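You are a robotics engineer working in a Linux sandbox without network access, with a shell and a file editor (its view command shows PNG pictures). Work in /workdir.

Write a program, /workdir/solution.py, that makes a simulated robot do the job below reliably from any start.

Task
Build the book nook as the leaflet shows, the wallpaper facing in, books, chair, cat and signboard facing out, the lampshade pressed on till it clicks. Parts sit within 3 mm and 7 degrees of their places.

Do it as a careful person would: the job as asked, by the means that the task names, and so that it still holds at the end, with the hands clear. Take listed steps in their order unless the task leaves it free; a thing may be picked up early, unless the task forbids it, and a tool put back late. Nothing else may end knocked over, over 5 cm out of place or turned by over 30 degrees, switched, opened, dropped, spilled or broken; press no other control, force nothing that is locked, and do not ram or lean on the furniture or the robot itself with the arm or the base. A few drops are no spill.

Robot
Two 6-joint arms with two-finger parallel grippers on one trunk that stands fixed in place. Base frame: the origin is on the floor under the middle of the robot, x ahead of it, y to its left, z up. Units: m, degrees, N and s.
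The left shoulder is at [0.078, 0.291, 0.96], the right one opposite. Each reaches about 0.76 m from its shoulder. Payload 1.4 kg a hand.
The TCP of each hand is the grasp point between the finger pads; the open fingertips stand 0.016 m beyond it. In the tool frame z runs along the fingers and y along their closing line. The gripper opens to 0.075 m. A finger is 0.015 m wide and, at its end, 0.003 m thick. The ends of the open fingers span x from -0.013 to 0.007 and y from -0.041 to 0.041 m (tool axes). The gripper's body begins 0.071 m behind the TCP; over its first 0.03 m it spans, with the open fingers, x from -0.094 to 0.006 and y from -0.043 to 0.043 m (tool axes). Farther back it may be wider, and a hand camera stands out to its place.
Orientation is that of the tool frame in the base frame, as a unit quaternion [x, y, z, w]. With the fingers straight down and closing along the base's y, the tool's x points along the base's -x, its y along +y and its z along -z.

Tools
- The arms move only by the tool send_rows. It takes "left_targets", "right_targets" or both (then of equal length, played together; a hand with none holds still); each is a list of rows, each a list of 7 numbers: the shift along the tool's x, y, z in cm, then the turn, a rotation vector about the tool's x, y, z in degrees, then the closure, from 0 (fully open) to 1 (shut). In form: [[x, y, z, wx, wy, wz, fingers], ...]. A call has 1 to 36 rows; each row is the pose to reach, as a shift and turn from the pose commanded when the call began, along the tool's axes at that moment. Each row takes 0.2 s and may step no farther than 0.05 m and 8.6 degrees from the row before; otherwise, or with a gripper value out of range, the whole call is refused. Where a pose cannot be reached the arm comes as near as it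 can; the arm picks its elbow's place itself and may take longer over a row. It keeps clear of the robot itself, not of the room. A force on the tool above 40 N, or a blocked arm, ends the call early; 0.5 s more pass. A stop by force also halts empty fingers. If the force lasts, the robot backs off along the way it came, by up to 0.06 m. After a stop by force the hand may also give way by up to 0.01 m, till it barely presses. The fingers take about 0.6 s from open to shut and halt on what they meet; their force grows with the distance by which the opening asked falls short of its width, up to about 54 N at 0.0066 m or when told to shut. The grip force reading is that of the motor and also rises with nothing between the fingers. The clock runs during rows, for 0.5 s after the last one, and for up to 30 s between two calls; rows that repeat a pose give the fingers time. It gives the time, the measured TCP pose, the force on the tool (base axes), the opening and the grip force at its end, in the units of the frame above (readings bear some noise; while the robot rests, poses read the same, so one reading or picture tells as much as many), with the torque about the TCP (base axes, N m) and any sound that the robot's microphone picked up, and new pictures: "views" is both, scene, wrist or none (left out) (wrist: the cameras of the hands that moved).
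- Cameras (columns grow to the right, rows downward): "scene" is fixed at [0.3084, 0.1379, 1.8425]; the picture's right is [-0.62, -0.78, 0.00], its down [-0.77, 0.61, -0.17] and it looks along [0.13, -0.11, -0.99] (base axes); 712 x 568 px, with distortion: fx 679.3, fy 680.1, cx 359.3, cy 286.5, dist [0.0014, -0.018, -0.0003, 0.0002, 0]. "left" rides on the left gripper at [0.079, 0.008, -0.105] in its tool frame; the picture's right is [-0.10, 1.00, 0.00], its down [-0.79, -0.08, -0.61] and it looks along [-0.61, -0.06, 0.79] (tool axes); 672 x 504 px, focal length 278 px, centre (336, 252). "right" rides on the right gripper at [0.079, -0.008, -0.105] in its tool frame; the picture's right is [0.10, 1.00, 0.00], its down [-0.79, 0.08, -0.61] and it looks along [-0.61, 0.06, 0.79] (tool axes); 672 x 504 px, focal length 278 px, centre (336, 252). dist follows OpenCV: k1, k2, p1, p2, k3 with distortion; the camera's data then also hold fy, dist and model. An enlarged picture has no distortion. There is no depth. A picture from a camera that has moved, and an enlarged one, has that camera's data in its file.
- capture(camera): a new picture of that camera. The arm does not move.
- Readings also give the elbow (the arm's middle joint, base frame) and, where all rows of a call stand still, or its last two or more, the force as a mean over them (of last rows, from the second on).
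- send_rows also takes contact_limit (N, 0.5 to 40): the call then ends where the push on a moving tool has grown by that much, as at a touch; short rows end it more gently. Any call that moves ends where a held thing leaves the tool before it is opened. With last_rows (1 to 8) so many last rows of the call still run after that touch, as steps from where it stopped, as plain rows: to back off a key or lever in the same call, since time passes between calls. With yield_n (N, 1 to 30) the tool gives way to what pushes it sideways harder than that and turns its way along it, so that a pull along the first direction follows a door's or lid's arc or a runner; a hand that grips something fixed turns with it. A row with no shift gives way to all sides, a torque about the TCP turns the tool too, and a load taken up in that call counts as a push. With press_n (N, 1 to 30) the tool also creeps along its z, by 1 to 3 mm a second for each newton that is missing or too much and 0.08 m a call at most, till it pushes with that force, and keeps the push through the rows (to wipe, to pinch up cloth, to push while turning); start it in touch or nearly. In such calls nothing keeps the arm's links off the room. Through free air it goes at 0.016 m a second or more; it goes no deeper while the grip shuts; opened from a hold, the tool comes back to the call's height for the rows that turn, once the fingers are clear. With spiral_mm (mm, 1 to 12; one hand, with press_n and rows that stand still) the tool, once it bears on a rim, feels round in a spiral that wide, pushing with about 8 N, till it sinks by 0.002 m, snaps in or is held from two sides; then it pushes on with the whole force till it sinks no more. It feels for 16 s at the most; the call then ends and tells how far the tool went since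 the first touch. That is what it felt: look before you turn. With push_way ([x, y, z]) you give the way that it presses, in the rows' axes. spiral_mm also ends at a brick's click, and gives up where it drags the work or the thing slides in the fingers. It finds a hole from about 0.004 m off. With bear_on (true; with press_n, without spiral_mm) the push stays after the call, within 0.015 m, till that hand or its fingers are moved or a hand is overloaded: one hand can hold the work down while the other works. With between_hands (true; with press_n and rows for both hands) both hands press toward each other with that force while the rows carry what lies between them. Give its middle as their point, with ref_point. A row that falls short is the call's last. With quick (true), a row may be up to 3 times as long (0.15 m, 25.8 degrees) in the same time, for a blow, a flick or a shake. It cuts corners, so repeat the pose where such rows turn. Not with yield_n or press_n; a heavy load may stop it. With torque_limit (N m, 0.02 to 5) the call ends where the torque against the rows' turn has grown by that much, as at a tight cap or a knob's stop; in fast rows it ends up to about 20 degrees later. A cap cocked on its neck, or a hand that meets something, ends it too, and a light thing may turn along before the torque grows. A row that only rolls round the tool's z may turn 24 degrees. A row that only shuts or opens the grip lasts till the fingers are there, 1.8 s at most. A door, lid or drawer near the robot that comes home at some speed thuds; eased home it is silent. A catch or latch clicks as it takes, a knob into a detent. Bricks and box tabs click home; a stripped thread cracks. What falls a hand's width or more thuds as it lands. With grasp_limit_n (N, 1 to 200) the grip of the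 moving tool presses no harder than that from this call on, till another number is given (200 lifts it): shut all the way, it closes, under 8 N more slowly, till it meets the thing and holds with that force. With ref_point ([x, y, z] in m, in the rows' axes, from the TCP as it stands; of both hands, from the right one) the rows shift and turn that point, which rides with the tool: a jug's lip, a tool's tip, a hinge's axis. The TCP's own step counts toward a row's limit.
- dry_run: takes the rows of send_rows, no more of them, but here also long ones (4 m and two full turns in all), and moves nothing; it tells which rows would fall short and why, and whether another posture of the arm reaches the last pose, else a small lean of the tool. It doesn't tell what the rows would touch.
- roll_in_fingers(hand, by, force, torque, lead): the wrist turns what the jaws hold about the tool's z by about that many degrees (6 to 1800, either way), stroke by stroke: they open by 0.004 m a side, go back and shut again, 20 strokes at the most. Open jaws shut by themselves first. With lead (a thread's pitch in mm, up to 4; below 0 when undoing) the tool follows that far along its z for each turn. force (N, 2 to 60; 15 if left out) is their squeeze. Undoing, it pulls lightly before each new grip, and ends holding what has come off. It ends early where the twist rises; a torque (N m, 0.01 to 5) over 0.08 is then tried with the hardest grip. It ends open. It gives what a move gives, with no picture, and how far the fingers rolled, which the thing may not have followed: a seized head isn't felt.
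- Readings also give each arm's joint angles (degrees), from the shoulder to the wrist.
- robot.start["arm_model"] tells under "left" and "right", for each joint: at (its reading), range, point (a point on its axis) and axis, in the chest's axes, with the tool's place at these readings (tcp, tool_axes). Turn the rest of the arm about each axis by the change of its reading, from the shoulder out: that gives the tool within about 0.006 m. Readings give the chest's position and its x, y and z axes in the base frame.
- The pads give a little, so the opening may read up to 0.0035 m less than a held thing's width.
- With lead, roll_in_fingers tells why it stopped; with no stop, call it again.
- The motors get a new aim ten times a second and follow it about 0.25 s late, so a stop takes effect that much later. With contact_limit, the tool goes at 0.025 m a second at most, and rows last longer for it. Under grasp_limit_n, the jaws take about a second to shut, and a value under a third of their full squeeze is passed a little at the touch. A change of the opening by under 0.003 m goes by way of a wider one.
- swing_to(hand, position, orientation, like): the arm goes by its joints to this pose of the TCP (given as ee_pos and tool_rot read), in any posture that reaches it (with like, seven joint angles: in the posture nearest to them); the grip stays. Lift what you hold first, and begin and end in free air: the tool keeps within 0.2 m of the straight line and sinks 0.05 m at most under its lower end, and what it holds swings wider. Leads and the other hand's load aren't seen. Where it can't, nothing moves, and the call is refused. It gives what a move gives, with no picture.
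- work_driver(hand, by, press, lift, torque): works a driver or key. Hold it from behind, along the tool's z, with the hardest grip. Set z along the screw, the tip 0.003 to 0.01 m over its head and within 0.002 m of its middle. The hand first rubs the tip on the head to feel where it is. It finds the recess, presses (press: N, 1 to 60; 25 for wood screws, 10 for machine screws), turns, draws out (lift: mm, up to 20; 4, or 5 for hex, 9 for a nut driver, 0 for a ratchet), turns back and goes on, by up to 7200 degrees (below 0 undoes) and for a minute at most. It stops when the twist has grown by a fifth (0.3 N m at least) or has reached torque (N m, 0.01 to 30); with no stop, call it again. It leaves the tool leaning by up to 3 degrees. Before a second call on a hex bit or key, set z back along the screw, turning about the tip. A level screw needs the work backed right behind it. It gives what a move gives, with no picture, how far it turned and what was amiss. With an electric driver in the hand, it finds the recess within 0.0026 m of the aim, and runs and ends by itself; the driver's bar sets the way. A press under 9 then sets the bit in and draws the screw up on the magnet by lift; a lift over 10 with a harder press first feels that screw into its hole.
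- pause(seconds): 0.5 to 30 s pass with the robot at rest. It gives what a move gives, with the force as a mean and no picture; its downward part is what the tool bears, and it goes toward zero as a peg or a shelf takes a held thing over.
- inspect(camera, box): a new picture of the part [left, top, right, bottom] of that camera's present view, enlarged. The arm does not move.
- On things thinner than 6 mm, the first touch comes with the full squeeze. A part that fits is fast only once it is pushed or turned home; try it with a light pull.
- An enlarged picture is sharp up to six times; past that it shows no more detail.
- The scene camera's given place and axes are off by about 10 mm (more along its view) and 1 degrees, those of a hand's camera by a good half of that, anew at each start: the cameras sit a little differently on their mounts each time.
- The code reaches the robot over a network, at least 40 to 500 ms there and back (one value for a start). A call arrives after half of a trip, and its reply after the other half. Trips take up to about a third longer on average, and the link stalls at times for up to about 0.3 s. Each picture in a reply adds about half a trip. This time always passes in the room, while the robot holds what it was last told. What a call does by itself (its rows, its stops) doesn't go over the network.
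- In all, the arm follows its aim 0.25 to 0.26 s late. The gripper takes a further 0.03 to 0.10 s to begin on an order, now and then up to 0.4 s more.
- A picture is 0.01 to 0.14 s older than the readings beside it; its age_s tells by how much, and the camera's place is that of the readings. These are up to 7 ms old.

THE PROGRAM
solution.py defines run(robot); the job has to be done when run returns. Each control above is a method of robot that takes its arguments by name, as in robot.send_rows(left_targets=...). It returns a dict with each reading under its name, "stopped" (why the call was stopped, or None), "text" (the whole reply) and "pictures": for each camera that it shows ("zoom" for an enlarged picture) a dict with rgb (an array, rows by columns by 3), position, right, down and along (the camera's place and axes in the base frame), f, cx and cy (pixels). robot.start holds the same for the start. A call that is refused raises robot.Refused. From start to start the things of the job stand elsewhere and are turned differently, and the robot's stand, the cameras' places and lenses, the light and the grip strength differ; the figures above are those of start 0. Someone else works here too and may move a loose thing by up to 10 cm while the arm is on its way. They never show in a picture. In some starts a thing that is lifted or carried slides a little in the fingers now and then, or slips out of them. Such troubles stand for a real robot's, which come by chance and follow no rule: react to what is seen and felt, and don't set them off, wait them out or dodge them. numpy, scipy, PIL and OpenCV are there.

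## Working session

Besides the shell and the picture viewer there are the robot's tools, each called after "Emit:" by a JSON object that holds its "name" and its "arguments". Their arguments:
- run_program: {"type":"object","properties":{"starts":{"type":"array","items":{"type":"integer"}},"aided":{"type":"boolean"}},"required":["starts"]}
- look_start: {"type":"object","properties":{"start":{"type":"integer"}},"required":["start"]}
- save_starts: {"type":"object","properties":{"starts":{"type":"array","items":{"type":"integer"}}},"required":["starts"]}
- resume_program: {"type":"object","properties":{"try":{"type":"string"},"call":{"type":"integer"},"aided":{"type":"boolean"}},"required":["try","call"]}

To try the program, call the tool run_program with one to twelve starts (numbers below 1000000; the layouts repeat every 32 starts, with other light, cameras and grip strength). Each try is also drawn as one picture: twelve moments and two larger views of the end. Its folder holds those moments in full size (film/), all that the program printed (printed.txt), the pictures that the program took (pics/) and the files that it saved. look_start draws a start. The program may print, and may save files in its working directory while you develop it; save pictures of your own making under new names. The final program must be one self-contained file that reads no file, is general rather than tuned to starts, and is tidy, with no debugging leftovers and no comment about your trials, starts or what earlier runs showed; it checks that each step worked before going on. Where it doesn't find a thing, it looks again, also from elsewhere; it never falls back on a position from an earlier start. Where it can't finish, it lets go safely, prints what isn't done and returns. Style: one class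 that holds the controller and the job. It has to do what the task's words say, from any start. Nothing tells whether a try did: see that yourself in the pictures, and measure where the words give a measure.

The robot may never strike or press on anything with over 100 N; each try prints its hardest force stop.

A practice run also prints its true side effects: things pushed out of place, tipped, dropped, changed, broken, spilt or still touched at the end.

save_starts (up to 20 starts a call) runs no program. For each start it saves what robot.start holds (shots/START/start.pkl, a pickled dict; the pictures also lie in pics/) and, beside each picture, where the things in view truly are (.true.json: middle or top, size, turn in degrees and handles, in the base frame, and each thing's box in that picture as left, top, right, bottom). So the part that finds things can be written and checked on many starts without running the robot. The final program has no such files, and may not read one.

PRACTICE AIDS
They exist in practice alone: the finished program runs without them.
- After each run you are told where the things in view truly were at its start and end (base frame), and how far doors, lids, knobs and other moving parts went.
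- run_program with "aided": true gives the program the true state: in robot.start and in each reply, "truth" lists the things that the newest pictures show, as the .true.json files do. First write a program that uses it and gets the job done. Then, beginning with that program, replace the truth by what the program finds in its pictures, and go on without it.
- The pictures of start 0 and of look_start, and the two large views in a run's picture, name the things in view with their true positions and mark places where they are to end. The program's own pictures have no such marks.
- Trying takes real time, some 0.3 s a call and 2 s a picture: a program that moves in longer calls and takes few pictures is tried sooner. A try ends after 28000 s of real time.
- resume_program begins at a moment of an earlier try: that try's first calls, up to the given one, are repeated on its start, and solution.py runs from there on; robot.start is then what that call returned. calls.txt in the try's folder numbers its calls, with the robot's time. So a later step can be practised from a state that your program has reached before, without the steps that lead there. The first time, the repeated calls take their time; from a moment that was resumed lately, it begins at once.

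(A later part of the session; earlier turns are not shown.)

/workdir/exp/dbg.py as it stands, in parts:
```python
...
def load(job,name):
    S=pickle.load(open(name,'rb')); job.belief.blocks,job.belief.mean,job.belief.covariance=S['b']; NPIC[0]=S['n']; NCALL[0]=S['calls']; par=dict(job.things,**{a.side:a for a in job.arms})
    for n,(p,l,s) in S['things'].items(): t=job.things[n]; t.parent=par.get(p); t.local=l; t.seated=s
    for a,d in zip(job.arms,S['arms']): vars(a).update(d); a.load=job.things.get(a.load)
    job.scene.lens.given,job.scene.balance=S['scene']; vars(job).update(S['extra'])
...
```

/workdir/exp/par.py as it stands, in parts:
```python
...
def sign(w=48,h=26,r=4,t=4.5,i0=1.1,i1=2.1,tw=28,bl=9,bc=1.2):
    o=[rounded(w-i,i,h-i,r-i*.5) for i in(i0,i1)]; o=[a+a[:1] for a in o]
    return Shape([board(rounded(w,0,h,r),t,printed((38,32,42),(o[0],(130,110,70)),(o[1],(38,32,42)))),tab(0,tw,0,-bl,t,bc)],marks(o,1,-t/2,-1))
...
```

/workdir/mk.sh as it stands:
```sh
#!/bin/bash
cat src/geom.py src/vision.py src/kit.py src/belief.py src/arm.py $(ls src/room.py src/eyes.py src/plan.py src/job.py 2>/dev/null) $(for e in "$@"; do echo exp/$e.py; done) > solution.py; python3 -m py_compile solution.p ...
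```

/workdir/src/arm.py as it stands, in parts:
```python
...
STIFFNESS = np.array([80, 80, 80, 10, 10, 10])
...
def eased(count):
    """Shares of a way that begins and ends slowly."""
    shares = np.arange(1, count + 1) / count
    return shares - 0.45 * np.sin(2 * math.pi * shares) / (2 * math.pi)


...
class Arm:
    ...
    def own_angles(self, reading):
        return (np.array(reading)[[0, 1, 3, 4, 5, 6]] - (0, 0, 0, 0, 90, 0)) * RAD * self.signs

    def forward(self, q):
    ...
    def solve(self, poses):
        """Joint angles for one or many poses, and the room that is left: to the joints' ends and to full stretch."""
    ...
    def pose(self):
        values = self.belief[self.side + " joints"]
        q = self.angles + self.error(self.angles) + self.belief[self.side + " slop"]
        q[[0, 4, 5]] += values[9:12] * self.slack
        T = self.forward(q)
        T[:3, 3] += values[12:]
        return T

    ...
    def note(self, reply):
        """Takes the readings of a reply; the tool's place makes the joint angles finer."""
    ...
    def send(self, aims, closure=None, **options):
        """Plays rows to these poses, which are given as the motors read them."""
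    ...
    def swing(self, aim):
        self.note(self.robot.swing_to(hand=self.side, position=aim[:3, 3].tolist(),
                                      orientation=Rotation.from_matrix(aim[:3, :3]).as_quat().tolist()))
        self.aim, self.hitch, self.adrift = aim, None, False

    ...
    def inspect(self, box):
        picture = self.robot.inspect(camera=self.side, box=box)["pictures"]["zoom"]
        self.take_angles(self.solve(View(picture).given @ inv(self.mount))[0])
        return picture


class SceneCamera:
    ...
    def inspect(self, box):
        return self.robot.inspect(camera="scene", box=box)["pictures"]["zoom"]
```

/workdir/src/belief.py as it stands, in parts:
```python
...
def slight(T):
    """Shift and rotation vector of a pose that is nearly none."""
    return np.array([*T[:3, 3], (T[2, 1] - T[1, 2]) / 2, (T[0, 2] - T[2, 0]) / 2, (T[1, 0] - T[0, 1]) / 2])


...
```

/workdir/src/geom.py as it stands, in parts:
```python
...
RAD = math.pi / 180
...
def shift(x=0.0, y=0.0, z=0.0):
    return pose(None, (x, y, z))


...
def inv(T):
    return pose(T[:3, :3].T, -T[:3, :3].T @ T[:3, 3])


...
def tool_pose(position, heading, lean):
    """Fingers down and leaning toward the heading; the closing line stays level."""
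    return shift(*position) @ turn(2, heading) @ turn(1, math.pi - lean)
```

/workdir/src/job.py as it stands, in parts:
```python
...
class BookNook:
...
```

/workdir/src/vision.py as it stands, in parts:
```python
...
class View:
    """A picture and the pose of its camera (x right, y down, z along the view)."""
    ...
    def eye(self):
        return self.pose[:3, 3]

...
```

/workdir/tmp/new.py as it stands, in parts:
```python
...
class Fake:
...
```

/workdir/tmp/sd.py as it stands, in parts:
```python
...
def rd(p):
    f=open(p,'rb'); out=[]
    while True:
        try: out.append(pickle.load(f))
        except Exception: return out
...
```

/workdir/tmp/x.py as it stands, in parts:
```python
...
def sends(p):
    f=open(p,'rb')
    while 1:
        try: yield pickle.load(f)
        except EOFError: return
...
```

View /workdir/tmp/a.png

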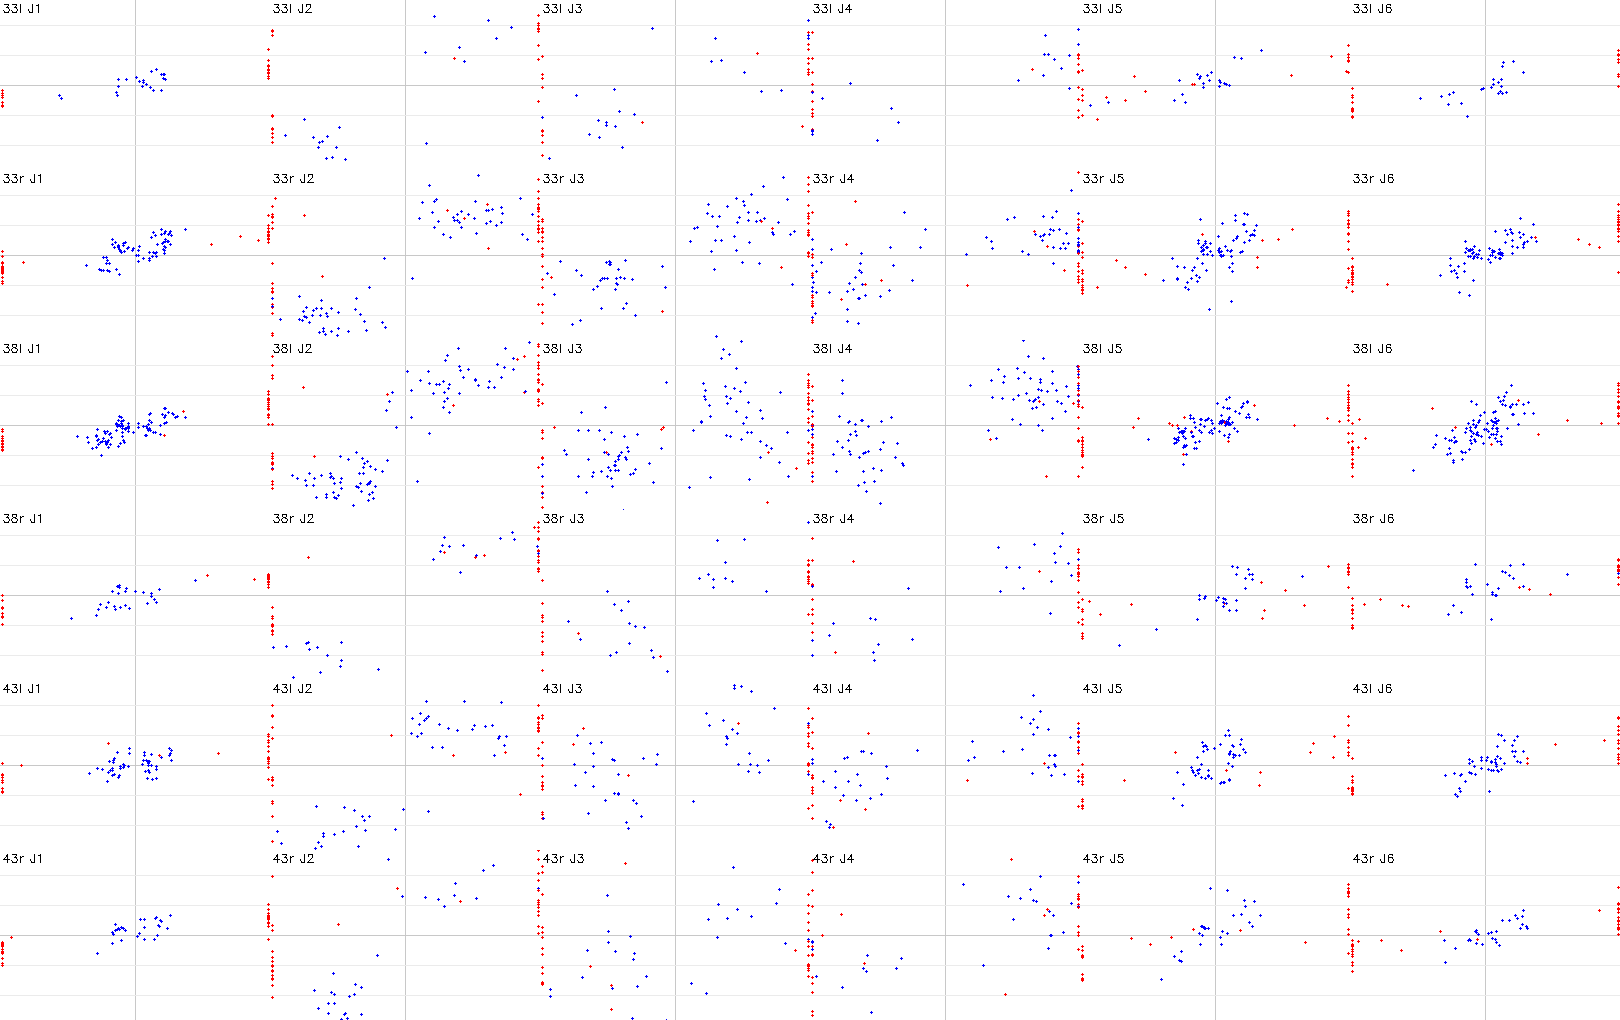

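```bash
cd /workdir && cat > tmp/sd2.py <<'E'
exec(open('/workdir/tmp/new.py').read())
from sd import rd
job=BookNook(Fake(0))
for st,side in ((38,'left'),(33,'right')):
  arm=job.arms[side=='right']
  S=[s for s in rd(f'/workdir/runs/018_start{st}/sends.pkl') if s['side']==side]
  k0=[i for i,s in enumerate(S) if s['load']==('green shelf' if st==38 else 'red shelf')]
  for s in S[k0[-1]-42 if st==38 else k0[0]:k0[-1]+1]:
    want=s['aims'][-1]-s['lag']-s['fr']*np.clip((s['aims'][-1]-s['lag']-s['q0'])/(0.12*RAD),-1,1)
    print(s['call'],s['by'][:4],len(s['aims']),'dq',np.degrees(s['q']-s['q0']),'aim-q',np.degrees(s['aims'][-1]-s['q']),'err',((arm.forward(s['q'])-arm.forward(want))[:3,3]*1e3).round(1) if s['by']=='go' else '')
E
python3 tmp/sd2.py | sed 's/  */ /g; s/\[ /[/g'
```

```text
189 go 4 dq [0.14 -0.42 -2.88 3.12 0.07 0.09] aim-q [-0.12 -1.15 0.22 -0.09 0. -0.19] err [1.2 0.9 4.2]
190 go 6 dq [-0.35 -0.28 3.68 -3.02 0.01 -0.51] aim-q [-0.28 -0.75 0.54 -0.44 0.16 -0.23] err [1.6 -1.4 5. ]
192 go 4 dq [0.02 -0.77 0.07 0.95 0.06 0.22] aim-q [-0.02 -1.03 -1.04 0.93 0.09 0.66] err [-0.7 -0.3 -2.8]
193 go 5 dq [0.09 0.33 0.89 -1.37 -0.07 0.32] aim-q [0.05 0.68 0.48 -0.41 0.1 0.34] err [0.7 2.9 2.3]
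195 push 6 dq [0.05 -0.22 1.93 -2.01 0.01 -0.17] aim-q [-0.01 1.8 1.25 -0.59 -0.49 -0.4 ] err 
196 rela 2 dq [0.02 -0.14 0.08 0.01 0.18 0.01] aim-q [-0.02 -0.18 0.1 0.11 -0.12 0.02] err 
198 go 4 dq [0. -0.33 -1.47 2.54 0.06 -0.05] aim-q [-0.04 -1.23 -0.48 0.28 0.01 0.07] err [-3.3 -0.1 -2.9]
199 go 4 dq [0.55 -0.28 0.97 -1.62 0.02 0.76] aim-q [0.13 -1.02 1.17 -0.94 0.04 0.19] err [1.9 1.4 4.2]
201 go 4 dq [-0.58 -0.68 -1.19 2.18 -0.32 -0.46] aim-q [-0.39 -0.8 -0.68 0.52 -0.11 -0.5 ] err [-0.8 0.6 -0.2]
202 go 5 dq [-0.01 0.62 1.42 -2.2 0.28 -0. ] aim-q [-0.11 0.61 0.55 -0.48 0.35 -0.3 ] err [0.2 -0.8 0.4]
204 push 5 dq [0. -0.29 1.62 -1.6 0.01 -0.04] aim-q [-0.22 2.07 1.08 -0.55 -0.67 -0.22] err 
205 rela 2 dq [-0.01 -0.06 -0.08 0.08 0.14 -0. ] aim-q [-0.08 -0.11 0.16 -0.14 -0.08 -0.07] err 
207 go 4 dq [-0.05 -0.57 -0.88 1.75 0.06 -0.09] aim-q [-0.03 -0.81 -1.42 0.95 0.05 0.02] err [-2.2 -0.3 -3.3]
208 go 4 dq [-0.44 0.18 0.88 -1.32 -0.42 -0.29] aim-q [-0.32 0.89 -0.17 0.06 -0.12 -0.28] err [0.2 -0.2 0.1]
210 push 5 dq [0.25 0.12 1.88 -1.91 0.27 0.04] aim-q [0.18 1.82 0. 0.43 -0.37 0.25] err 
211 rela 2 dq [0.03 -0.05 -0.97 0.87 0.2 0.02] aim-q [-0.12 -0.08 0.45 -0.53 -0.14 -0.09] err 
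213 go 5 dq [-0.03 -0.38 -2.17 2.69 0.01 -0. ] aim-q [-0.05 -0.93 -0.79 0.42 0.05 -0.07] err [-0.5 -0.3 0.7]
214 go 5 dq [-0.75 -0.08 2.44 -2.26 -0.29 -0.41] aim-q [-0.21 0.39 -0.55 0.08 -0.22 -0.27] err [-2.6 -0.9 -4.8]
216 go 5 dq [0.6 -0.42 -3.08 2.78 0.37 0.26] aim-q [0.13 -0.96 -0.09 0.29 0.17 0.34] err [2.8 0. 3.7]
217 go 6 dq [-0.49 0. 3.62 -3.47 -0.44 0.06] aim-q [-0.18 0.88 -0.62 0.52 -0.06 0.08] err [0.2 -0.8 -0.5]
219 go 5 dq [0.25 -0.59 -1.39 2.29 0.35 -0.06] aim-q [0.17 -0.55 -1.49 1.14 0.38 -0.31] err [-0.5 0.3 -0.9]
220 go 5 dq [-0.04 0.67 0.3 -1.27 -0.03 -0.01] aim-q [0.08 0.68 0.42 -0.29 0.07 -0.18] err [2. 0.5 4.1]
222 push 7 dq [-0.1 -0.28 2.39 -2.51 -0.13 -0.06] aim-q [0.06 1.64 0.59 -0.14 -0.51 -0.05] err 
223 rela 2 dq [0.11 0.03 -0.24 0.19 0.18 0.11] aim-q [-0.18 -0.04 -0.56 0.19 -0.12 -0.17] err 
225 go 4 dq [-0.02 -0.46 -2.27 2.65 0.05 0. ] aim-q [-0.05 -0.61 -0.86 0.41 0.02 -0.07] err [-0.3 -0.4 1.8]
226 go 6 dq [0.84 -0.78 4.29 -3.51 -0.16 0.63] aim-q [0.12 -0.47 -0.86 0.74 -0.2 0.38] err [2.3 0.5 -0. ]
228 go 5 dq [-0.34 -0.55 -0.78 2.06 0.07 0.04] aim-q [-0.22 -0.63 -1.8 1.43 0.01 0.12] err [-1.5 -1.2 -4. ]
229 go 5 dq [-0.04 0.52 -0.02 -0.59 -0.01 0.05] aim-q [-0.26 0.54 0.71 -0.64 -0.12 -0.05] err [0.1 -0.4 3.7]
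231 go 4 dq [-0.26 -0.42 -1.35 1.56 -0.19 -0.13] aim-q [-0.29 -0.97 -0.12 0.43 -0.13 -0.46] err [1.9 -0.4 1.6]
232 go 5 dq [0.28 -0.05 3.09 -3.06 0.22 -0.07] aim-q [0.03 0.54 -0.39 0.04 0.3 -0.26] err [0.3 0.8 -1.3]
234 push 5 dq [0.01 -0.22 1.41 -1.49 -0.06 -0.04] aim-q [0.01 1.86 0.46 -0.09 -0.53 0.14] err 
235 rela 2 dq [-0.01 -0.13 0.03 -0.01 0.21 -0. ] aim-q [-0.09 0.12 -0.49 0.32 -0.14 -0.03] err 
237 go 5 dq [-0.08 -0.38 -2.48 2.92 0.06 -0.03] aim-q [-0.01 -0.69 -0.09 -0.01 0.03 -0.01] err [-0.9 -0.9 1.9]
238 go 5 dq [-0.1 0.06 -4.04 4.2 -0. -0.04] aim-q [0. -0.94 -0.42 0.4 0.08 0.01] err [-0.6 -0.8 -2.8]
239 foll 28 dq [105.23 -59.63 51.1 5.44 0.53 100.71] aim-q [0.31 -1.05 0.62 0.35 0.32 0.15] err 
241 foll 28 dq [-105.67 59.16 -46.63 -9.38 -0.59 -100.77] aim-q [-0.32 0.59 -0.23 0.22 -0.01 -0.63] err 
243 go 5 dq [-0.24 0.08 2.4 -2.68 -0.3 -0.42] aim-q [-0.25 0.74 0.24 -0.12 -0.06 -0.4 ] err [0.9 -0.1 1.4]
245 go 4 dq [0.49 -0.46 -0.58 1.79 0.35 0.25] aim-q [0.18 -0.99 -0.81 0.49 0.38 0.17] err [-2.1 0.8 -3.8]
246 go 5 dq [-0.21 0.28 0.85 -1.91 -0.06 -0.07] aim-q [-0.15 0.52 0.64 -0.44 0.09 -0.1 ] err [0.8 -1.3 2. ]
248 go 4 dq [-0.11 -0.66 -0.15 1.16 0. -0.06] aim-q [0.01 -0.98 -0.96 0.81 0.37 -0.11] err [-1.1 -1.4 -3.4]
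249 go 5 dq [-0.07 0.49 0.71 -1.34 0.14 0. ] aim-q [-0.03 0.29 1.11 -0.77 0.23 0.02] err [-0.3 -1.7 1.3]
251 push 6 dq [0.1 -0.61 3.42 -2.89 0.26 -0. ] aim-q [0.04 1.35 0.39 -0.01 -0.7 -0.15] err 
252 rela 2 dq [0.05 -0.08 -0.02 -0.02 0.25 0.02] aim-q [-0.09 -0.12 0.3 -0. -0.19 -0.2 ] err 
137 go 6 dq [0.07 -1.8 -1.79 3.82 0.1 0.07] aim-q [-0.08 -0.89 -0.89 0.63 -0.14 0.09] err [-0.9 0.3 -2.2]
139 foll 31 dq [32.8 1.16 -5.02 -3.2 -27.66 -144.26] aim-q [0.33 0.6 -0.38 0.18 -0.42 -0.33] err 
141 go 5 dq [0.42 0.79 0.36 -1.39 0.09 0.08] aim-q [0.17 0.57 0.69 -0.69 -0.77 0.01] err [0.6 0.6 2.8]
143 push 6 dq [-0.18 0.49 0.48 -1.48 -0.25 0.19] aim-q [-0.14 1.68 1.24 -0.5 -0.3 0.12] err 
144 rela 2 dq [-0.04 -0.13 -0.05 -0.01 0.08 -0.02] aim-q [0.05 0. -0.39 -0.05 -0.1 0.13] err 
146 go 5 dq [0.15 -0.8 -0.87 1.59 0.26 0.08] aim-q [-0.03 -0.9 -0.9 0.63 0.06 0.04] err [-0.7 1.6 -1.2]
147 go 5 dq [-0.21 0.28 0.45 -0.97 -0.25 -0. ] aim-q [-0.28 0.89 0.06 0.13 -0.46 -0.06] err [3.6 2.4 4.1]
149 go 4 dq [0.28 -0.17 -1.53 2.71 -0.01 0.34] aim-q [0.15 -1.13 -0.39 0.34 0.06 0.12] err [-0.3 1. -0.3]
150 go 5 dq [0.15 0.33 1.51 -2.28 0.22 -0.3 ] aim-q [0.04 0.92 -0.13 0.02 0.04 -0.25] err [0.7 2.1 2.9]
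152 push 6 dq [0.1 1.16 0.17 -0.78 -0.04 0.32] aim-q [-0.04 1.63 0.46 0.24 -0.1 0.12] err 
153 rela 2 dq [-0.07 -0.12 -0.19 0.26 -0.04 -0.03] aim-q [0.08 -0.01 -0.17 -0.05 0.02 0.14] err 
```

```bash
cd /workdir && cat > tmp/sd3.py <<'E'
exec(open('/workdir/tmp/new.py').read())
from sd import rd
job=BookNook(Fake(0))
st,side=38,'left'
arm=job.arms[side=='right']
S=[s for s in rd(f'/workdir/runs/018_start{st}/sends.pkl') if s['side']==side]
R_=[]
for s,n in zip(S,S[1:]):
    if 186<=s['call']<=252 and s['by']=='go':
        R_.append((np.degrees(s['aims'][-1][2]),s,n))
for a,s,n in sorted(R_,key=lambda r:(np.sign(r[1]['q'][2]-r[1]['q0'][2]),r[0])):
    print(s['call'],'aim',np.degrees(s['aims'][-1][1:4]),'q',np.degrees(s['q'][1:4]),'q0',np.degrees(s['q0'][1:4]),'later',np.degrees(n['q0']-s['q'])[1:4])
E
python3 tmp/sd3.py | sed 's/  */ /g; s/\[ /[/g'
```

```text
238 aim [59.41 42.76 77.79] q [60.35 43.18 77.4 ] q0 [60.3 47.22 73.2 ] later [0. 0. 0.]
225 aim [60. 45.44 73.8 ] q [60.61 46.3 73.39] q0 [61.07 48.57 70.74] later [0. 0. 0.]
216 aim [59.06 46.58 74.05] q [60.02 46.68 73.76] q0 [60.44 49.76 70.98] later [0. 0. 0.]
219 aim [59.28 46.59 74.29] q [59.83 48.08 73.15] q0 [60.43 49.47 70.86] later [0. 0. 0.]
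231 aim [59.26 46.7 74.31] q [60.23 46.81 73.88] q0 [60.65 48.17 72.32] later [0. 0. 0.]
248 aim [59.36 46.81 74.12] q [60.34 47.77 73.31] q0 [61. 47.92 72.15] later [0. 0. 0.]
245 aim [59.41 46.88 74.16] q [60.4 47.69 73.66] q0 [60.86 48.27 71.87] later [0. 0. 0.]
228 aim [59.1 47.11 73.93] q [59.73 48.91 72.49] q0 [60.28 49.69 70.43] later [0. 0. 0.]
237 aim [59.61 47.12 73.19] q [60.3 47.22 73.2 ] q0 [60.68 49.69 70.28] later [0. 0. 0.]
189 aim [58.56 47.22 73.3 ] q [59.71 47.01 73.39] q0 [60.13 49.88 70.28] later [0. 0. 0.]
213 aim [59.16 47.41 73.13] q [60.09 48.2 72.71] q0 [60.48 50.37 70.02] later [0. 0. 0.]
207 aim [58.5 48.9 72.29] q [59.3 50.32 71.34] q0 [59.88 51.2 69.59] later [0. 0. 0.]
198 aim [58.35 49.21 72.38] q [59.58 49.69 72.1 ] q0 [59.91 51.16 69.56] later [0. 0. 0.]
201 aim [58. 49.21 72.74] q [58.8 49.89 72.22] q0 [59.48 51.09 70.04] later [0. 0. 0.]
229 aim [60.79 49.59 71.26] q [60.25 48.89 71.9 ] q0 [59.73 48.91 72.49] later [0.4 -0.72 0.42]
220 aim [61.18 48.8 71.59] q [60.5 48.38 71.88] q0 [59.83 48.08 73.15] later [0.4 -0.83 0.56]
192 aim [58.04 48.86 72.8 ] q [59.07 49.91 71.88] q0 [59.84 49.84 70.93] later [0. 0. 0.]
246 aim [61.2 49.18 71.32] q [60.68 48.54 71.75] q0 [60.4 47.69 73.66] later [0.33 -0.62 0.4 ]
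243 aim [61.18 49.35 71.19] q [60.44 49.12 71.31] q0 [60.36 46.71 73.99] later [0.42 -0.85 0.56]
232 aim [60.72 49.51 70.86] q [60.18 49.9 70.82] q0 [60.23 46.81 73.88] later [0.42 -0.83 0.5 ]
249 aim [61.12 49.59 71.21] q [60.83 48.48 71.97] q0 [60.34 47.77 73.31] later [0.39 -0.78 0.52]
217 aim [60.91 49.67 70.81] q [60.03 50.3 70.29] q0 [60.02 46.68 73.76] later [0.4 -0.83 0.57]
226 aim [59.36 49.74 70.62] q [59.83 50.59 69.88] q0 [60.61 46.3 73.39] later [0.45 -0.9 0.55]
214 aim [60.4 50.09 70.53] q [60.01 50.64 70.45] q0 [60.09 48.2 72.71] later [0.43 -0.88 0.53]
208 aim [60.37 51.03 70.08] q [59.48 51.2 70.02] q0 [59.3 50.32 71.34] later [0.47 -0.89 0.54]
190 aim [58.68 51.22 69.93] q [59.43 50.69 70.37] q0 [59.71 47.01 73.39] later [0.42 -0.85 0.56]
193 aim [60.09 51.29 70.1 ] q [59.41 50.8 70.51] q0 [59.07 49.91 71.88] later [0.49 -0.93 0.62]
199 aim [58.28 51.83 69.55] q [59.3 50.66 70.48] q0 [59.58 49.69 72.1 ] later [0.19 0.43 -0.44]
202 aim [60.03 51.86 69.53] q [59.42 51.31 70.02] q0 [58.8 49.89 72.22] later [0.46 -0.92 0.61]
```

```bash
cd /workdir && cat > tmp/sd4.py <<'E'
exec(open('/workdir/tmp/new.py').read())
from sd import rd
job=BookNook(Fake(0))
st,side=38,'left'
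arm=job.arms[side=='right']
S=[s for s in rd(f'/workdir/runs/018_start{st}/sends.pkl') if s['side']==side]
for s,n in zip(S,S[1:]):
    if 186<=s['call']<=235 and s['by']=='go':
        q=s['q']; Jv=np.array([(arm.forward(q+1e-5*w)-arm.forward(q))[:3,3]/1e-5 for w in np.eye(6)])
        print(s['call'],'dq',np.degrees(s['q']-s['q0'])[1:4],'r',np.degrees(s['aims'][-1]-q)[:4],'tau/K',-np.degrees(Jv@s['F']/80)[:3], 'F',s['F'])
E
python3 tmp/sd4.py | sed 's/  */ /g; s/\[ /[/g'; grep -n "^ *190\b" -A3 runs/018_start38/calls.txt | cut -c1-900 | head; ls runs/018_start38 | grep -v "^p[0-9]\|^s[0-9]"
```

```text
189 dq [-0.42 -2.88 3.12] r [-0.12 -1.15 0.22 -0.09] tau/K [0.14 -0.77 -0.79] F [-2.8, 0.4, -1.5]
190 dq [-0.28 3.68 -3.02] r [-0.28 -0.75 0.54 -0.44] tau/K [-0.43 0.48 1.2 ] F [6.7, -0.7, -0.5]
192 dq [-0.77 0.07 0.95] r [-0.02 -1.03 -1.04 0.93] tau/K [-0.05 -1.02 -0.62] F [-0.5, 0.3, -2.8]
193 dq [0.33 0.89 -1.37] r [0.05 0.68 0.48 -0.41] tau/K [-0.06 0.57 0.28] F [-0.1, 0.2, 1.7]
198 dq [-0.33 -1.47 2.54] r [-0.04 -1.23 -0.48 0.28] tau/K [0.08 -0.87 -1.14] F [-4.7, 1.1, -1.2]
199 dq [-0.28 0.97 -1.62] r [0.13 -1.02 1.17 -0.94] tau/K [0.06 0.52 0.84] F [3.8, -1.2, 0.4]
201 dq [-0.68 -1.19 2.18] r [-0.39 -0.8 -0.68 0.52] tau/K [-0.28 -0.63 -0.72] F [-2.5, 1.5, -1.1]
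202 dq [0.62 1.42 -2.2 ] r [-0.11 0.61 0.55 -0.48] tau/K [0.01 0.55 0.33] F [0.3, -0.1, 1.5]
207 dq [-0.57 -0.88 1.75] r [-0.03 -0.81 -1.42 0.95] tau/K [-0.11 -0.87 -0.57] F [-0.7, 0.5, -2.3]
208 dq [0.18 0.88 -1.32] r [-0.32 0.89 -0.17 0.06] tau/K [-0.18 -0.08 -0.41] F [-2.4, 1.2, 0.5]
213 dq [-0.38 -2.17 2.69] r [-0.05 -0.93 -0.79 0.42] tau/K [0.21 -1.64 -1.91] F [-7.4, 1.5, -2.7]
214 dq [-0.08 2.44 -2.26] r [-0.21 0.39 -0.55 0.08] tau/K [-0.07 0.48 0.5 ] F [1.7, -0.3, 0.9]
216 dq [-0.42 -3.08 2.78] r [0.13 -0.96 -0.09 0.29] tau/K [0.17 -0.05 0.44] F [3.2, -1.4, -1.0]
217 dq [0. 3.62 -3.47] r [-0.18 0.88 -0.62 0.52] tau/K [-0.47 0.83 0.88] F [3.3, 0.4, 1.5]
219 dq [-0.59 -1.39 2.29] r [0.17 -0.55 -1.49 1.14] tau/K [-0.16 -0.68 -0.29] F [0.6, 0.3, -2.1]
220 dq [0.67 0.3 -1.27] r [0.08 0.68 0.42 -0.29] tau/K [0.03 0.52 0.28] F [0.0, -0.1, 1.5]
225 dq [-0.46 -2.27 2.65] r [-0.05 -0.61 -0.86 0.41] tau/K [-0.09 -0.67 -0.48] F [-0.8, 0.5, -1.7]
226 dq [-0.78 4.29 -3.51] r [0.12 -0.47 -0.86 0.74] tau/K [0.19 0.43 1.3 ] F [7.2, -2.5, -0.9]
228 dq [-0.55 -0.78 2.06] r [-0.22 -0.63 -1.8 1.43] tau/K [-0.03 -1.28 -0.84] F [-1.1, 0.4, -3.4]
229 dq [0.52 -0.02 -0.59] r [-0.26 0.54 0.71 -0.64] tau/K [-0.23 0.17 -0.36] F [-3.0, 1.5, 1.4]
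231 dq [-0.42 -1.35 1.56] r [-0.29 -0.97 -0.12 0.43] tau/K [0.01 -0.36 -0.05] F [1.0, -0.3, -1.3]
232 dq [-0.05 3.09 -3.06] r [0.03 0.54 -0.39 0.04] tau/K [-0.46 0.55 0.74] F [3.3, 0.4, 0.7]
190:190 503.0 s send_rows
191-191 503.3 s inspect
192-192 505.6 s send_rows
193-193 507.5 s send_rows
calls.txt
end.pkl
film
film.png
fits.pkl
last.pkl
log.txt
pics
printed.txt
sends.pkl
solution.py
```

```bash
cd /workdir && cat > exp/e11.py <<'E'
def run(robot):
    job=BookNook(robot); arm=job.arms[0]; rng=np.random.default_rng(1); out=[]
    base=tool_pose((0.56,0.3,0.93),0,0.0)
    arm.swing(base)
    def rec(tag):
        r=arm.reply; out.append(dict(tag=tag,aim=arm.aim,q=arm.angles,raw={k:v for k,v in r.items() if k.startswith('left') or k=='text'}))
    rec('swing'); z=0
    for style in ('eased','hold','slow','one'):
        for i in range(16):
            z1=rng.uniform(0.003,0.015)*(1 if i%2 else -1)
            n={'eased':5,'hold':5,'slow':int(abs(z1-z)/0.001)+1,'one':1}[style]
            sh=eased(n) if n>1 else [1]
            rows=[shift(z=z+(z1-z)*s)@base for s in sh]+[shift(z=z1)@base]*(4*(style=='hold')); z=z1
            arm.send(rows); rec(style)
            if i%4==0:
                arm.note(robot.pause(seconds=1)); rec('pause')
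            if i==3:
                p=robot.inspect(camera='left',box=[100,100,300,250]); out.append(dict(tag='cam',cam=View(p['pictures']['zoom']).given,mount=arm.mount))
    pickle.dump(out,open('o.pkl','wb'))
E
./mk.sh dbg e11
```

```text
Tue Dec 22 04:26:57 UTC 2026
```

Emit:
{"name": "run_program", "arguments": {"starts": [38]}}

```text
start 38: the program crashed; ended at 1 s after 1 calls; force stops 0; side effects: none; picture: runs/019_start38/film.png
truly, at the start (base frame, m): model floor middle [0.569, 0.15, 0.75], turned -101.0 degrees; model bookshelf middle [0.657, -0.154, 0.757], turned -16.0 degrees; model bookshelf middle [0.676, 0.003, 0.757], turned 145.0 degrees; model bookshelf middle [0.571, -0.003, 0.757], turned 8.0 degrees; model armchair middle [0.527, -0.144, 0.761], turned -106.0 degrees; model pot plant middle [0.693, 0.159, 0.752], turned 43.0 degrees; model lamp stand middle [0.49, 0.005, 0.773], turned -150.0 degrees; model footstool middle [0.384, -0.152, 0.747], turned 35.0 degrees; model table leg middle [0.445, -0.223, 0.754], turned -63.0 degrees; model table disc middle [0.435, 0.002, 0.747], turned 84.0 degrees; model teapot middle [0.469, -0.084, 0.748], turned -158.0 degrees; model window wall middle [0.612, 0.435, 0.809], turned -65.0 degrees; model picture wall middle [0.574, 0.417, 0.813], turned -65.0 degrees; model clock wall middle [0.536, 0.399, 0.813], turned -65.0 degrees; model signboard middle [0.432, 0.516, 0.762], turned -88.0 degrees; model railing middle [0.435, 0.41, 0.762], turned -88.0 degrees
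truly, at the end (base frame, m): model floor middle [0.569, 0.15, 0.75], turned -101.0 degrees; model bookshelf middle [0.657, -0.154, 0.757], turned -16.0 degrees; model bookshelf middle [0.676, 0.003, 0.757], turned 145.0 degrees; model bookshelf middle [0.571, -0.003, 0.757], turned 8.0 degrees; model armchair middle [0.527, -0.144, 0.761], turned -106.0 degrees; model pot plant middle [0.693, 0.159, 0.752], turned 43.0 degrees; model lamp stand middle [0.49, 0.005, 0.773], turned -150.0 degrees; model footstool middle [0.384, -0.152, 0.747], turned 35.0 degrees; model table leg middle [0.445, -0.223, 0.754], turned -63.0 degrees; model table disc middle [0.435, 0.002, 0.747], turned 84.0 degrees; model teapot middle [0.469, -0.084, 0.748], turned -158.0 degrees; model window wall middle [0.612, 0.435, 0.809], turned -65.0 degrees; model picture wall middle [0.574, 0.417, 0.813], turned -65.0 degrees; model clock wall middle [0.536, 0.399, 0.813], turned -65.0 degrees; model signboard middle [0.432, 0.516, 0.762], turned -88.0 degrees; model railing middle [0.435, 0.41, 0.762], turned -88.0 degrees
Traceback (most recent call last):
  File "solution.py", line 2344, in run
    arm.swing(base)
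    ~~~~~~~~~^^^^^^
  File "solution.py", line 927, in swing
    self.note(self.robot.swing_to(hand=self.side, position=aim[:3, 3].tolist(),
              ~~~~~~~~~~~~~~~~~~~^^^^^^^^^^^^^^^^^^^^^^^^^^^^^^^^^^^^^^^^^^^^^^
  File "solution.py", line 2238, in f
    NCALL[0]+=1; r=getattr(s.r,n)(**k); s.last=r
                   ~~~~~~~~~~~~~~^^^^^
Refused: it found no way there; nothing moved
```

```bash
cd /workdir && sed -i 's/base=tool_pose((0.56,0.3,0.93),0,0.0)/base=arm.forward(np.radians([-25,56,49,75,0,0])); arm.swing(tool_pose((0.4,0.15,0.95),-0.4,0.1))/' exp/e11.py && ./mk.sh dbg e11
```

```text
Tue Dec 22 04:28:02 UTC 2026
```

Emit:
{"name": "run_program", "arguments": {"starts": [38]}}

```text
start 38: the program ran to its end; ended at 201 s after 86 calls; force stops 0; side effects: none; picture: runs/020_start38/film.png
truly, at the start (base frame, m): model floor middle [0.569, 0.15, 0.75], turned -101.0 degrees; model bookshelf middle [0.657, -0.154, 0.757], turned -16.0 degrees; model bookshelf middle [0.676, 0.003, 0.757], turned 145.0 degrees; model bookshelf middle [0.571, -0.003, 0.757], turned 8.0 degrees; model armchair middle [0.527, -0.144, 0.761], turned -106.0 degrees; model pot plant middle [0.693, 0.159, 0.752], turned 43.0 degrees; model lamp stand middle [0.49, 0.005, 0.773], turned -150.0 degrees; model footstool middle [0.384, -0.152, 0.747], turned 35.0 degrees; model table leg middle [0.445, -0.223, 0.754], turned -63.0 degrees; model table disc middle [0.435, 0.002, 0.747], turned 84.0 degrees; model teapot middle [0.469, -0.084, 0.748], turned -158.0 degrees; model window wall middle [0.612, 0.435, 0.809], turned -65.0 degrees; model picture wall middle [0.574, 0.417, 0.813], turned -65.0 degrees; model clock wall middle [0.536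, 0.399, 0.813], turned -65.0 degrees; model signboard middle [0.432, 0.516, 0.762], turned -88.0 degrees; model railing middle [0.435, 0.41, 0.762], turned -88.0 degrees
truly, at the end (base frame, m): model floor middle [0.569, 0.15, 0.75], turned -101.0 degrees; model bookshelf middle [0.657, -0.154, 0.757], turned -16.0 degrees; model bookshelf middle [0.676, 0.003, 0.757], turned 145.0 degrees; model bookshelf middle [0.571, -0.003, 0.757], turned 8.0 degrees; model armchair middle [0.527, -0.144, 0.761], turned -106.0 degrees; model pot plant middle [0.693, 0.159, 0.752], turned 43.0 degrees; model lamp stand middle [0.49, 0.005, 0.773], turned -150.0 degrees; model footstool middle [0.384, -0.152, 0.747], turned 35.0 degrees; model table leg middle [0.445, -0.223, 0.754], turned -63.0 degrees; model table disc middle [0.435, 0.002, 0.747], turned 84.0 degrees; model teapot middle [0.469, -0.084, 0.748], turned -158.0 degrees; model window wall middle [0.612, 0.435, 0.809], turned -65.0 degrees; model picture wall middle [0.574, 0.417, 0.813], turned -65.0 degrees; model clock wall middle [0.536, 0.399, 0.813], turned -65.0 degrees; model signboard middle [0.432, 0.516, 0.762], turned -88.0 degrees; model railing middle [0.435, 0.41, 0.762], turned -88.0 degrees
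```

```bash
cd /workdir && cat > tmp/sd5.py <<'E'
exec(open('/workdir/tmp/new.py').read())
job=BookNook(Fake(6)); arm=job.arms[0]
O=pickle.load(open('/workdir/runs/020_start38/o.pkl','rb')); last=None
for o in O[:52]:
    if o['tag']=='cam':
        print('cam',np.degrees(arm.solve(o['cam']@inv(o['mount']))[0]-last)); continue
    r=o['raw']; q=arm.own_angles(r['left_joint angles']); T=pose(Rotation.from_quat(r['left_tool_rot']).as_matrix(),r['left_ee_pos'])
    Jv=np.array([np.r_[(arm.forward(q+1e-5*w)-arm.forward(q))[:3,3],T[:3,:3]@slight(inv(arm.forward(q))@arm.forward(q+1e-5*w))[3:]]/1e-5 for w in np.eye(6)])
    tau=-Jv@np.r_[r['left_force'],r['left_wrist_torque']]
    print(o['tag'][:3],'dq',np.degrees(q-(q if last is None else last))[1:4],'r',np.degrees(arm.solve(o['aim'])[0]-q)[1:4],'t/K',np.degrees(tau/STIFFNESS)[1:4],'e',((T-o['aim'])[[0,2],3]*1e3).round(1),'fk',((arm.forward(q)-T)[:3,3]*1e3).round(1)); last=q
E
python3 tmp/sd5.py | sed 's/  */ /g; s/\[ /[/g'
```

```text
swi dq [0. 0. 0.] r [0.8 -0.7 0.2] t/K [-1.49 -2.43 -15.75] e [-0.1 2.9] fk [0.1 -0.2 0.3]
eas dq [0.4 0.6 -1.2] r [0.53 0.53 -0.56] t/K [-0.22 -0.64 -5.2 ] e [1.2 6.4] fk [0.1 0. -0. ]
pau dq [0. 0. 0.] r [0.53 0.53 -0.56] t/K [0.53 0.16 -1.54] e [1.1 6.4] fk [0.2 0.1 -0. ]
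eas dq [0.2 -4.4 4.5] r [0.24 -0.25 0.21] t/K [-1.09 -1.54 -9.5 ] e [0.9 1.2] fk [-0.2 0.1 -0.5]
eas dq [0. 3.3 -3.5] r [0.25 0.77 -0.63] t/K [-0.17 -0.7 -6.22] e [1.3 4.7] fk [0.3 -0.2 0.5]
eas dq [0.2 -3.4 3.6] r [0.04 -0.14 0.1 ] t/K [-0.83 -1.26 -8.11] e [0.6 0. ] fk [-0.2 0.2 -0.3]
cam [0.04 -0.14 0.11 -0.08 0.06 -0.02]
eas dq [-0.2 4.1 -4.1] r [0.29 0.47 -0.56] t/K [0.6 0.53 1.69] e [0.7 4.4] fk [0. 0.4 -0.1]
pau dq [0. 0. 0.] r [0.29 0.47 -0.56] t/K [0.6 0.69 3.37] e [0.6 4.2] fk [0.1 0.4 0.1]
eas dq [0.1 -2.4 2.5] r [0.08 -0.3 0.22] t/K [-0.08 0.15 2.09] e [0.3 -0.6] fk [0. 0.2 -0.1]
eas dq [-0.1 3.5 -3.8] r [0.42 0.54 -0.55] t/K [0.62 0.48 1.17] e [1.2 5.6] fk [0.1 0.1 -0.1]
eas dq [0.1 -3.3 3.6] r [0.08 -0.46 0.38] t/K [-0.99 -1.89 -13.43] e [-0.1 -1.6] fk [0.4 -0.1 0.2]
eas dq [-0.1 2.8 -3.1] r [0.34 0.42 -0.36] t/K [0.95 1.23 6.58] e [1.3 4.6] fk [0.1 0.2 -0.3]
pau dq [0. 0. 0.1] r [0.34 0.42 -0.46] t/K [0.44 0.5 2.41] e [1.2 4.3] fk [-0.2 0.1 0.1]
eas dq [0.1 -1.6 2. ] r [0.08 -0.62 0.34] t/K [-1.12 -1.97 -13.33] e [-0.8 -2. ] fk [0.3 0.4 0.1]
eas dq [-0.1 2.1 -2.4] r [0.39 0.38 -0.57] t/K [0.8 0.78 3.12] e [0.2 4.5] fk [0. 0.1 0.3]
eas dq [0.1 -3.4 3.9] r [0.09 -0.73 0.24] t/K [-0.85 -0.92 -4.31] e [-1. -2.] fk [-0.2 0.1 -0.1]
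eas dq [0. 2.2 -2.8] r [0.19 0.61 -0.6 ] t/K [0.87 0.8 2.77] e [0.8 4.5] fk [-0.2 -0. -0.4]
pau dq [0. 0. 0.] r [0.19 0.61 -0.6 ] t/K [0.38 0.57 3.4 ] e [0.7 4.5] fk [-0.1 -0. -0.4]
eas dq [0.1 -3.4 3.6] r [0.02 -0.26 0.14] t/K [-0.93 -1.84 -13.48] e [-0.4 -1.1] fk [0.2 -0.1 0.2]
eas dq [-0.1 3.5 -3.5] r [0.18 0.45 -0.64] t/K [0.31 0.59 3.98] e [0. 3.6] fk [-0.1 -0.1 -0.1]
eas dq [0.1 -2.5 2.5] r [-0.02 -0.29 0.2 ] t/K [-0.81 -0.94 -4.8 ] e [-0.1 -1.2] fk [-0. -0.3 -0.1]
hol dq [-0.1 1.8 -2. ] r [0.15 0.75 -0.7 ] t/K [0.53 0.74 4.39] e [0.9 4.3] fk [-0.2 -0.3 0.1]
pau dq [0. 0. 0.] r [0.15 0.75 -0.7 ] t/K [0.45 0.51 2.42] e [0.8 4.2] fk [-0.1 -0.4 0.2]
hol dq [0.1 -1.2 1.6] r [-0.02 -0.75 0.46] t/K [-0.48 -0.67 -3.9 ] e [-0.8 -3.1] fk [-0.1 0.1 -0.1]
hol dq [-0.1 1.8 -2.1] r [0.16 0.32 -0.38] t/K [0.34 0.67 4.64] e [0. 2.7] fk [0.3 -0.5 -0. ]
hol dq [0.1 -1.7 1.8] r [-0.02 -0.45 0.38] t/K [-0.8 -1.01 -5.62] e [0.1 -1.9] fk [-0.2 -0.3 -0.2]
cam [0.11 -0.24 0.34 -0.16 0.07 0.08]
hol dq [-0.1 2.9 -3.2] r [0.29 0.37 -0.36] t/K [0.36 0.56 3.42] e [0.5 3.8] fk [0.3 -0.3 -0. ]
pau dq [0. 0.1 0. ] r [0.29 0.27 -0.36] t/K [0.35 0.49 2.74] e [0.4 3.7] fk [0. -0.1 -0.3]
hol dq [0.1 -2.6 3.1] r [-0.02 -0.9 0.53] t/K [-0.97 -1.01 -4.56] e [-1.4 -3.3] fk [0.1 -0.3 -0.5]
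hol dq [-0.1 1.3 -2.1] r [0.22 0.97 -0.7 ] t/K [0.47 0.18 -1.03] e [1.6 5.4] fk [0.2 -0.2 0.4]
hol dq [0.2 -3.5 4.1] r [-0.05 -0.74 0.5 ] t/K [-0.53 -0.85 -5.64] e [-0.5 -3.2] fk [-0.2 0.3 -0.2]
hol dq [-0.2 5.5 -5.7] r [0.36 0.03 -0.28] t/K [0.48 0.7 3.96] e [-0.5 3.1] fk [0.4 0.3 -0.1]
pau dq [0. 0.1 0. ] r [0.36 -0.07 -0.28] t/K [0.46 0.62 3.35] e [-0.6 3. ] fk [0. 0.5 -0.4]
hol dq [0.1 -5.1 5.1] r [0.01 -0.47 0.36] t/K [-0.82 -1.02 -5.69] e [-0.3 -2.2] fk [0.2 -0.4 0.2]
hol dq [0. 3.2 -3.6] r [0.14 0.9 -0.74] t/K [0.75 0.55 1.15] e [1.3 5.1] fk [-0.1 -0. -0.3]
hol dq [0. -1.8 2.3] r [-0.02 -0.59 0.42] t/K [-0.51 -0.57 -2.79] e [-0.4 -2.6] fk [-0.1 0.5 -0.1]
hol dq [0. 1.4 -1.7] r [0.06 0.41 -0.37] t/K [0.49 0.59 3.02] e [0.2 2.5] fk [-0. -0.4 -0.2]
pau dq [0. 0. 0.] r [0.06 0.41 -0.37] t/K [0.61 0.52 1.6 ] e [0.2 2.4] fk [-0. -0.4 -0.1]
hol dq [0.1 -3.7 3.8] r [-0.06 -0.31 0.26] t/K [-0.3 -0.62 -4.57] e [0.1 -1.9] fk [-0.1 -0.2 0.2]
hol dq [-0.2 4.7 -4.6] r [0.23 0.24 -0.48] t/K [0.29 0.35 1.67] e [-0.1 2.7] fk [-0.1 0.3 0.3]
hol dq [0.1 -1.9 2. ] r [-0.02 -0.66 0.48] t/K [-0.54 -0.84 -5.28] e [-0.8 -3. ] fk [0.3 0.3 0. ]
slo dq [0. 1.7 -2.2] r [0.16 0.69 -0.55] t/K [0.43 0.33 0.67] e [1. 4.3] fk [0.2 0.3 -0.2]
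pau dq [0. 0. 0.] r [0.16 0.69 -0.55] t/K [0.48 0.48 2.01] e [0.9 4.2] fk [0.3 0.3 -0.1]
slo dq [0.1 -3.5 4.1] r [-0.09 -0.72 0.41] t/K [-0.77 -1.11 -6.82] e [-1.4 -3.3] fk [0.4 0.2 -0.3]
slo dq [-0.1 3.2 -3.9] r [0.16 0.96 -0.72] t/K [0.35 0.2 -0.17] e [1.3 5.2] fk [0.3 0.4 0. ]
slo dq [0.1 -3.9 4.2] r [-0.06 -0.45 0.51] t/K [-0.45 -0.47 -2.09] e [0.1 -2.4] fk [0.3 0. -0.1]
cam [0.04 -0.1 0.1 0.01 0.09 0. ]
slo dq [-0.1 3. -3. ] r [0.04 0.52 -0.46] t/K [0.63 1.5 11.24] e [0.7 2.5] fk [0.2 0.4 0. ]
pau dq [0. 0.1 0. ] r [0.04 0.42 -0.46] t/K [0.63 0.75 3.83] e [0. 1.9] fk [0.2 0.1 0.3]
slo dq [0.1 -1.8 2.1] r [-0.11 -0.6 0.31] t/K [-1.11 -1.46 -8.26] e [-0.9 -3.2] fk [-0.1 0. -0. ]
```

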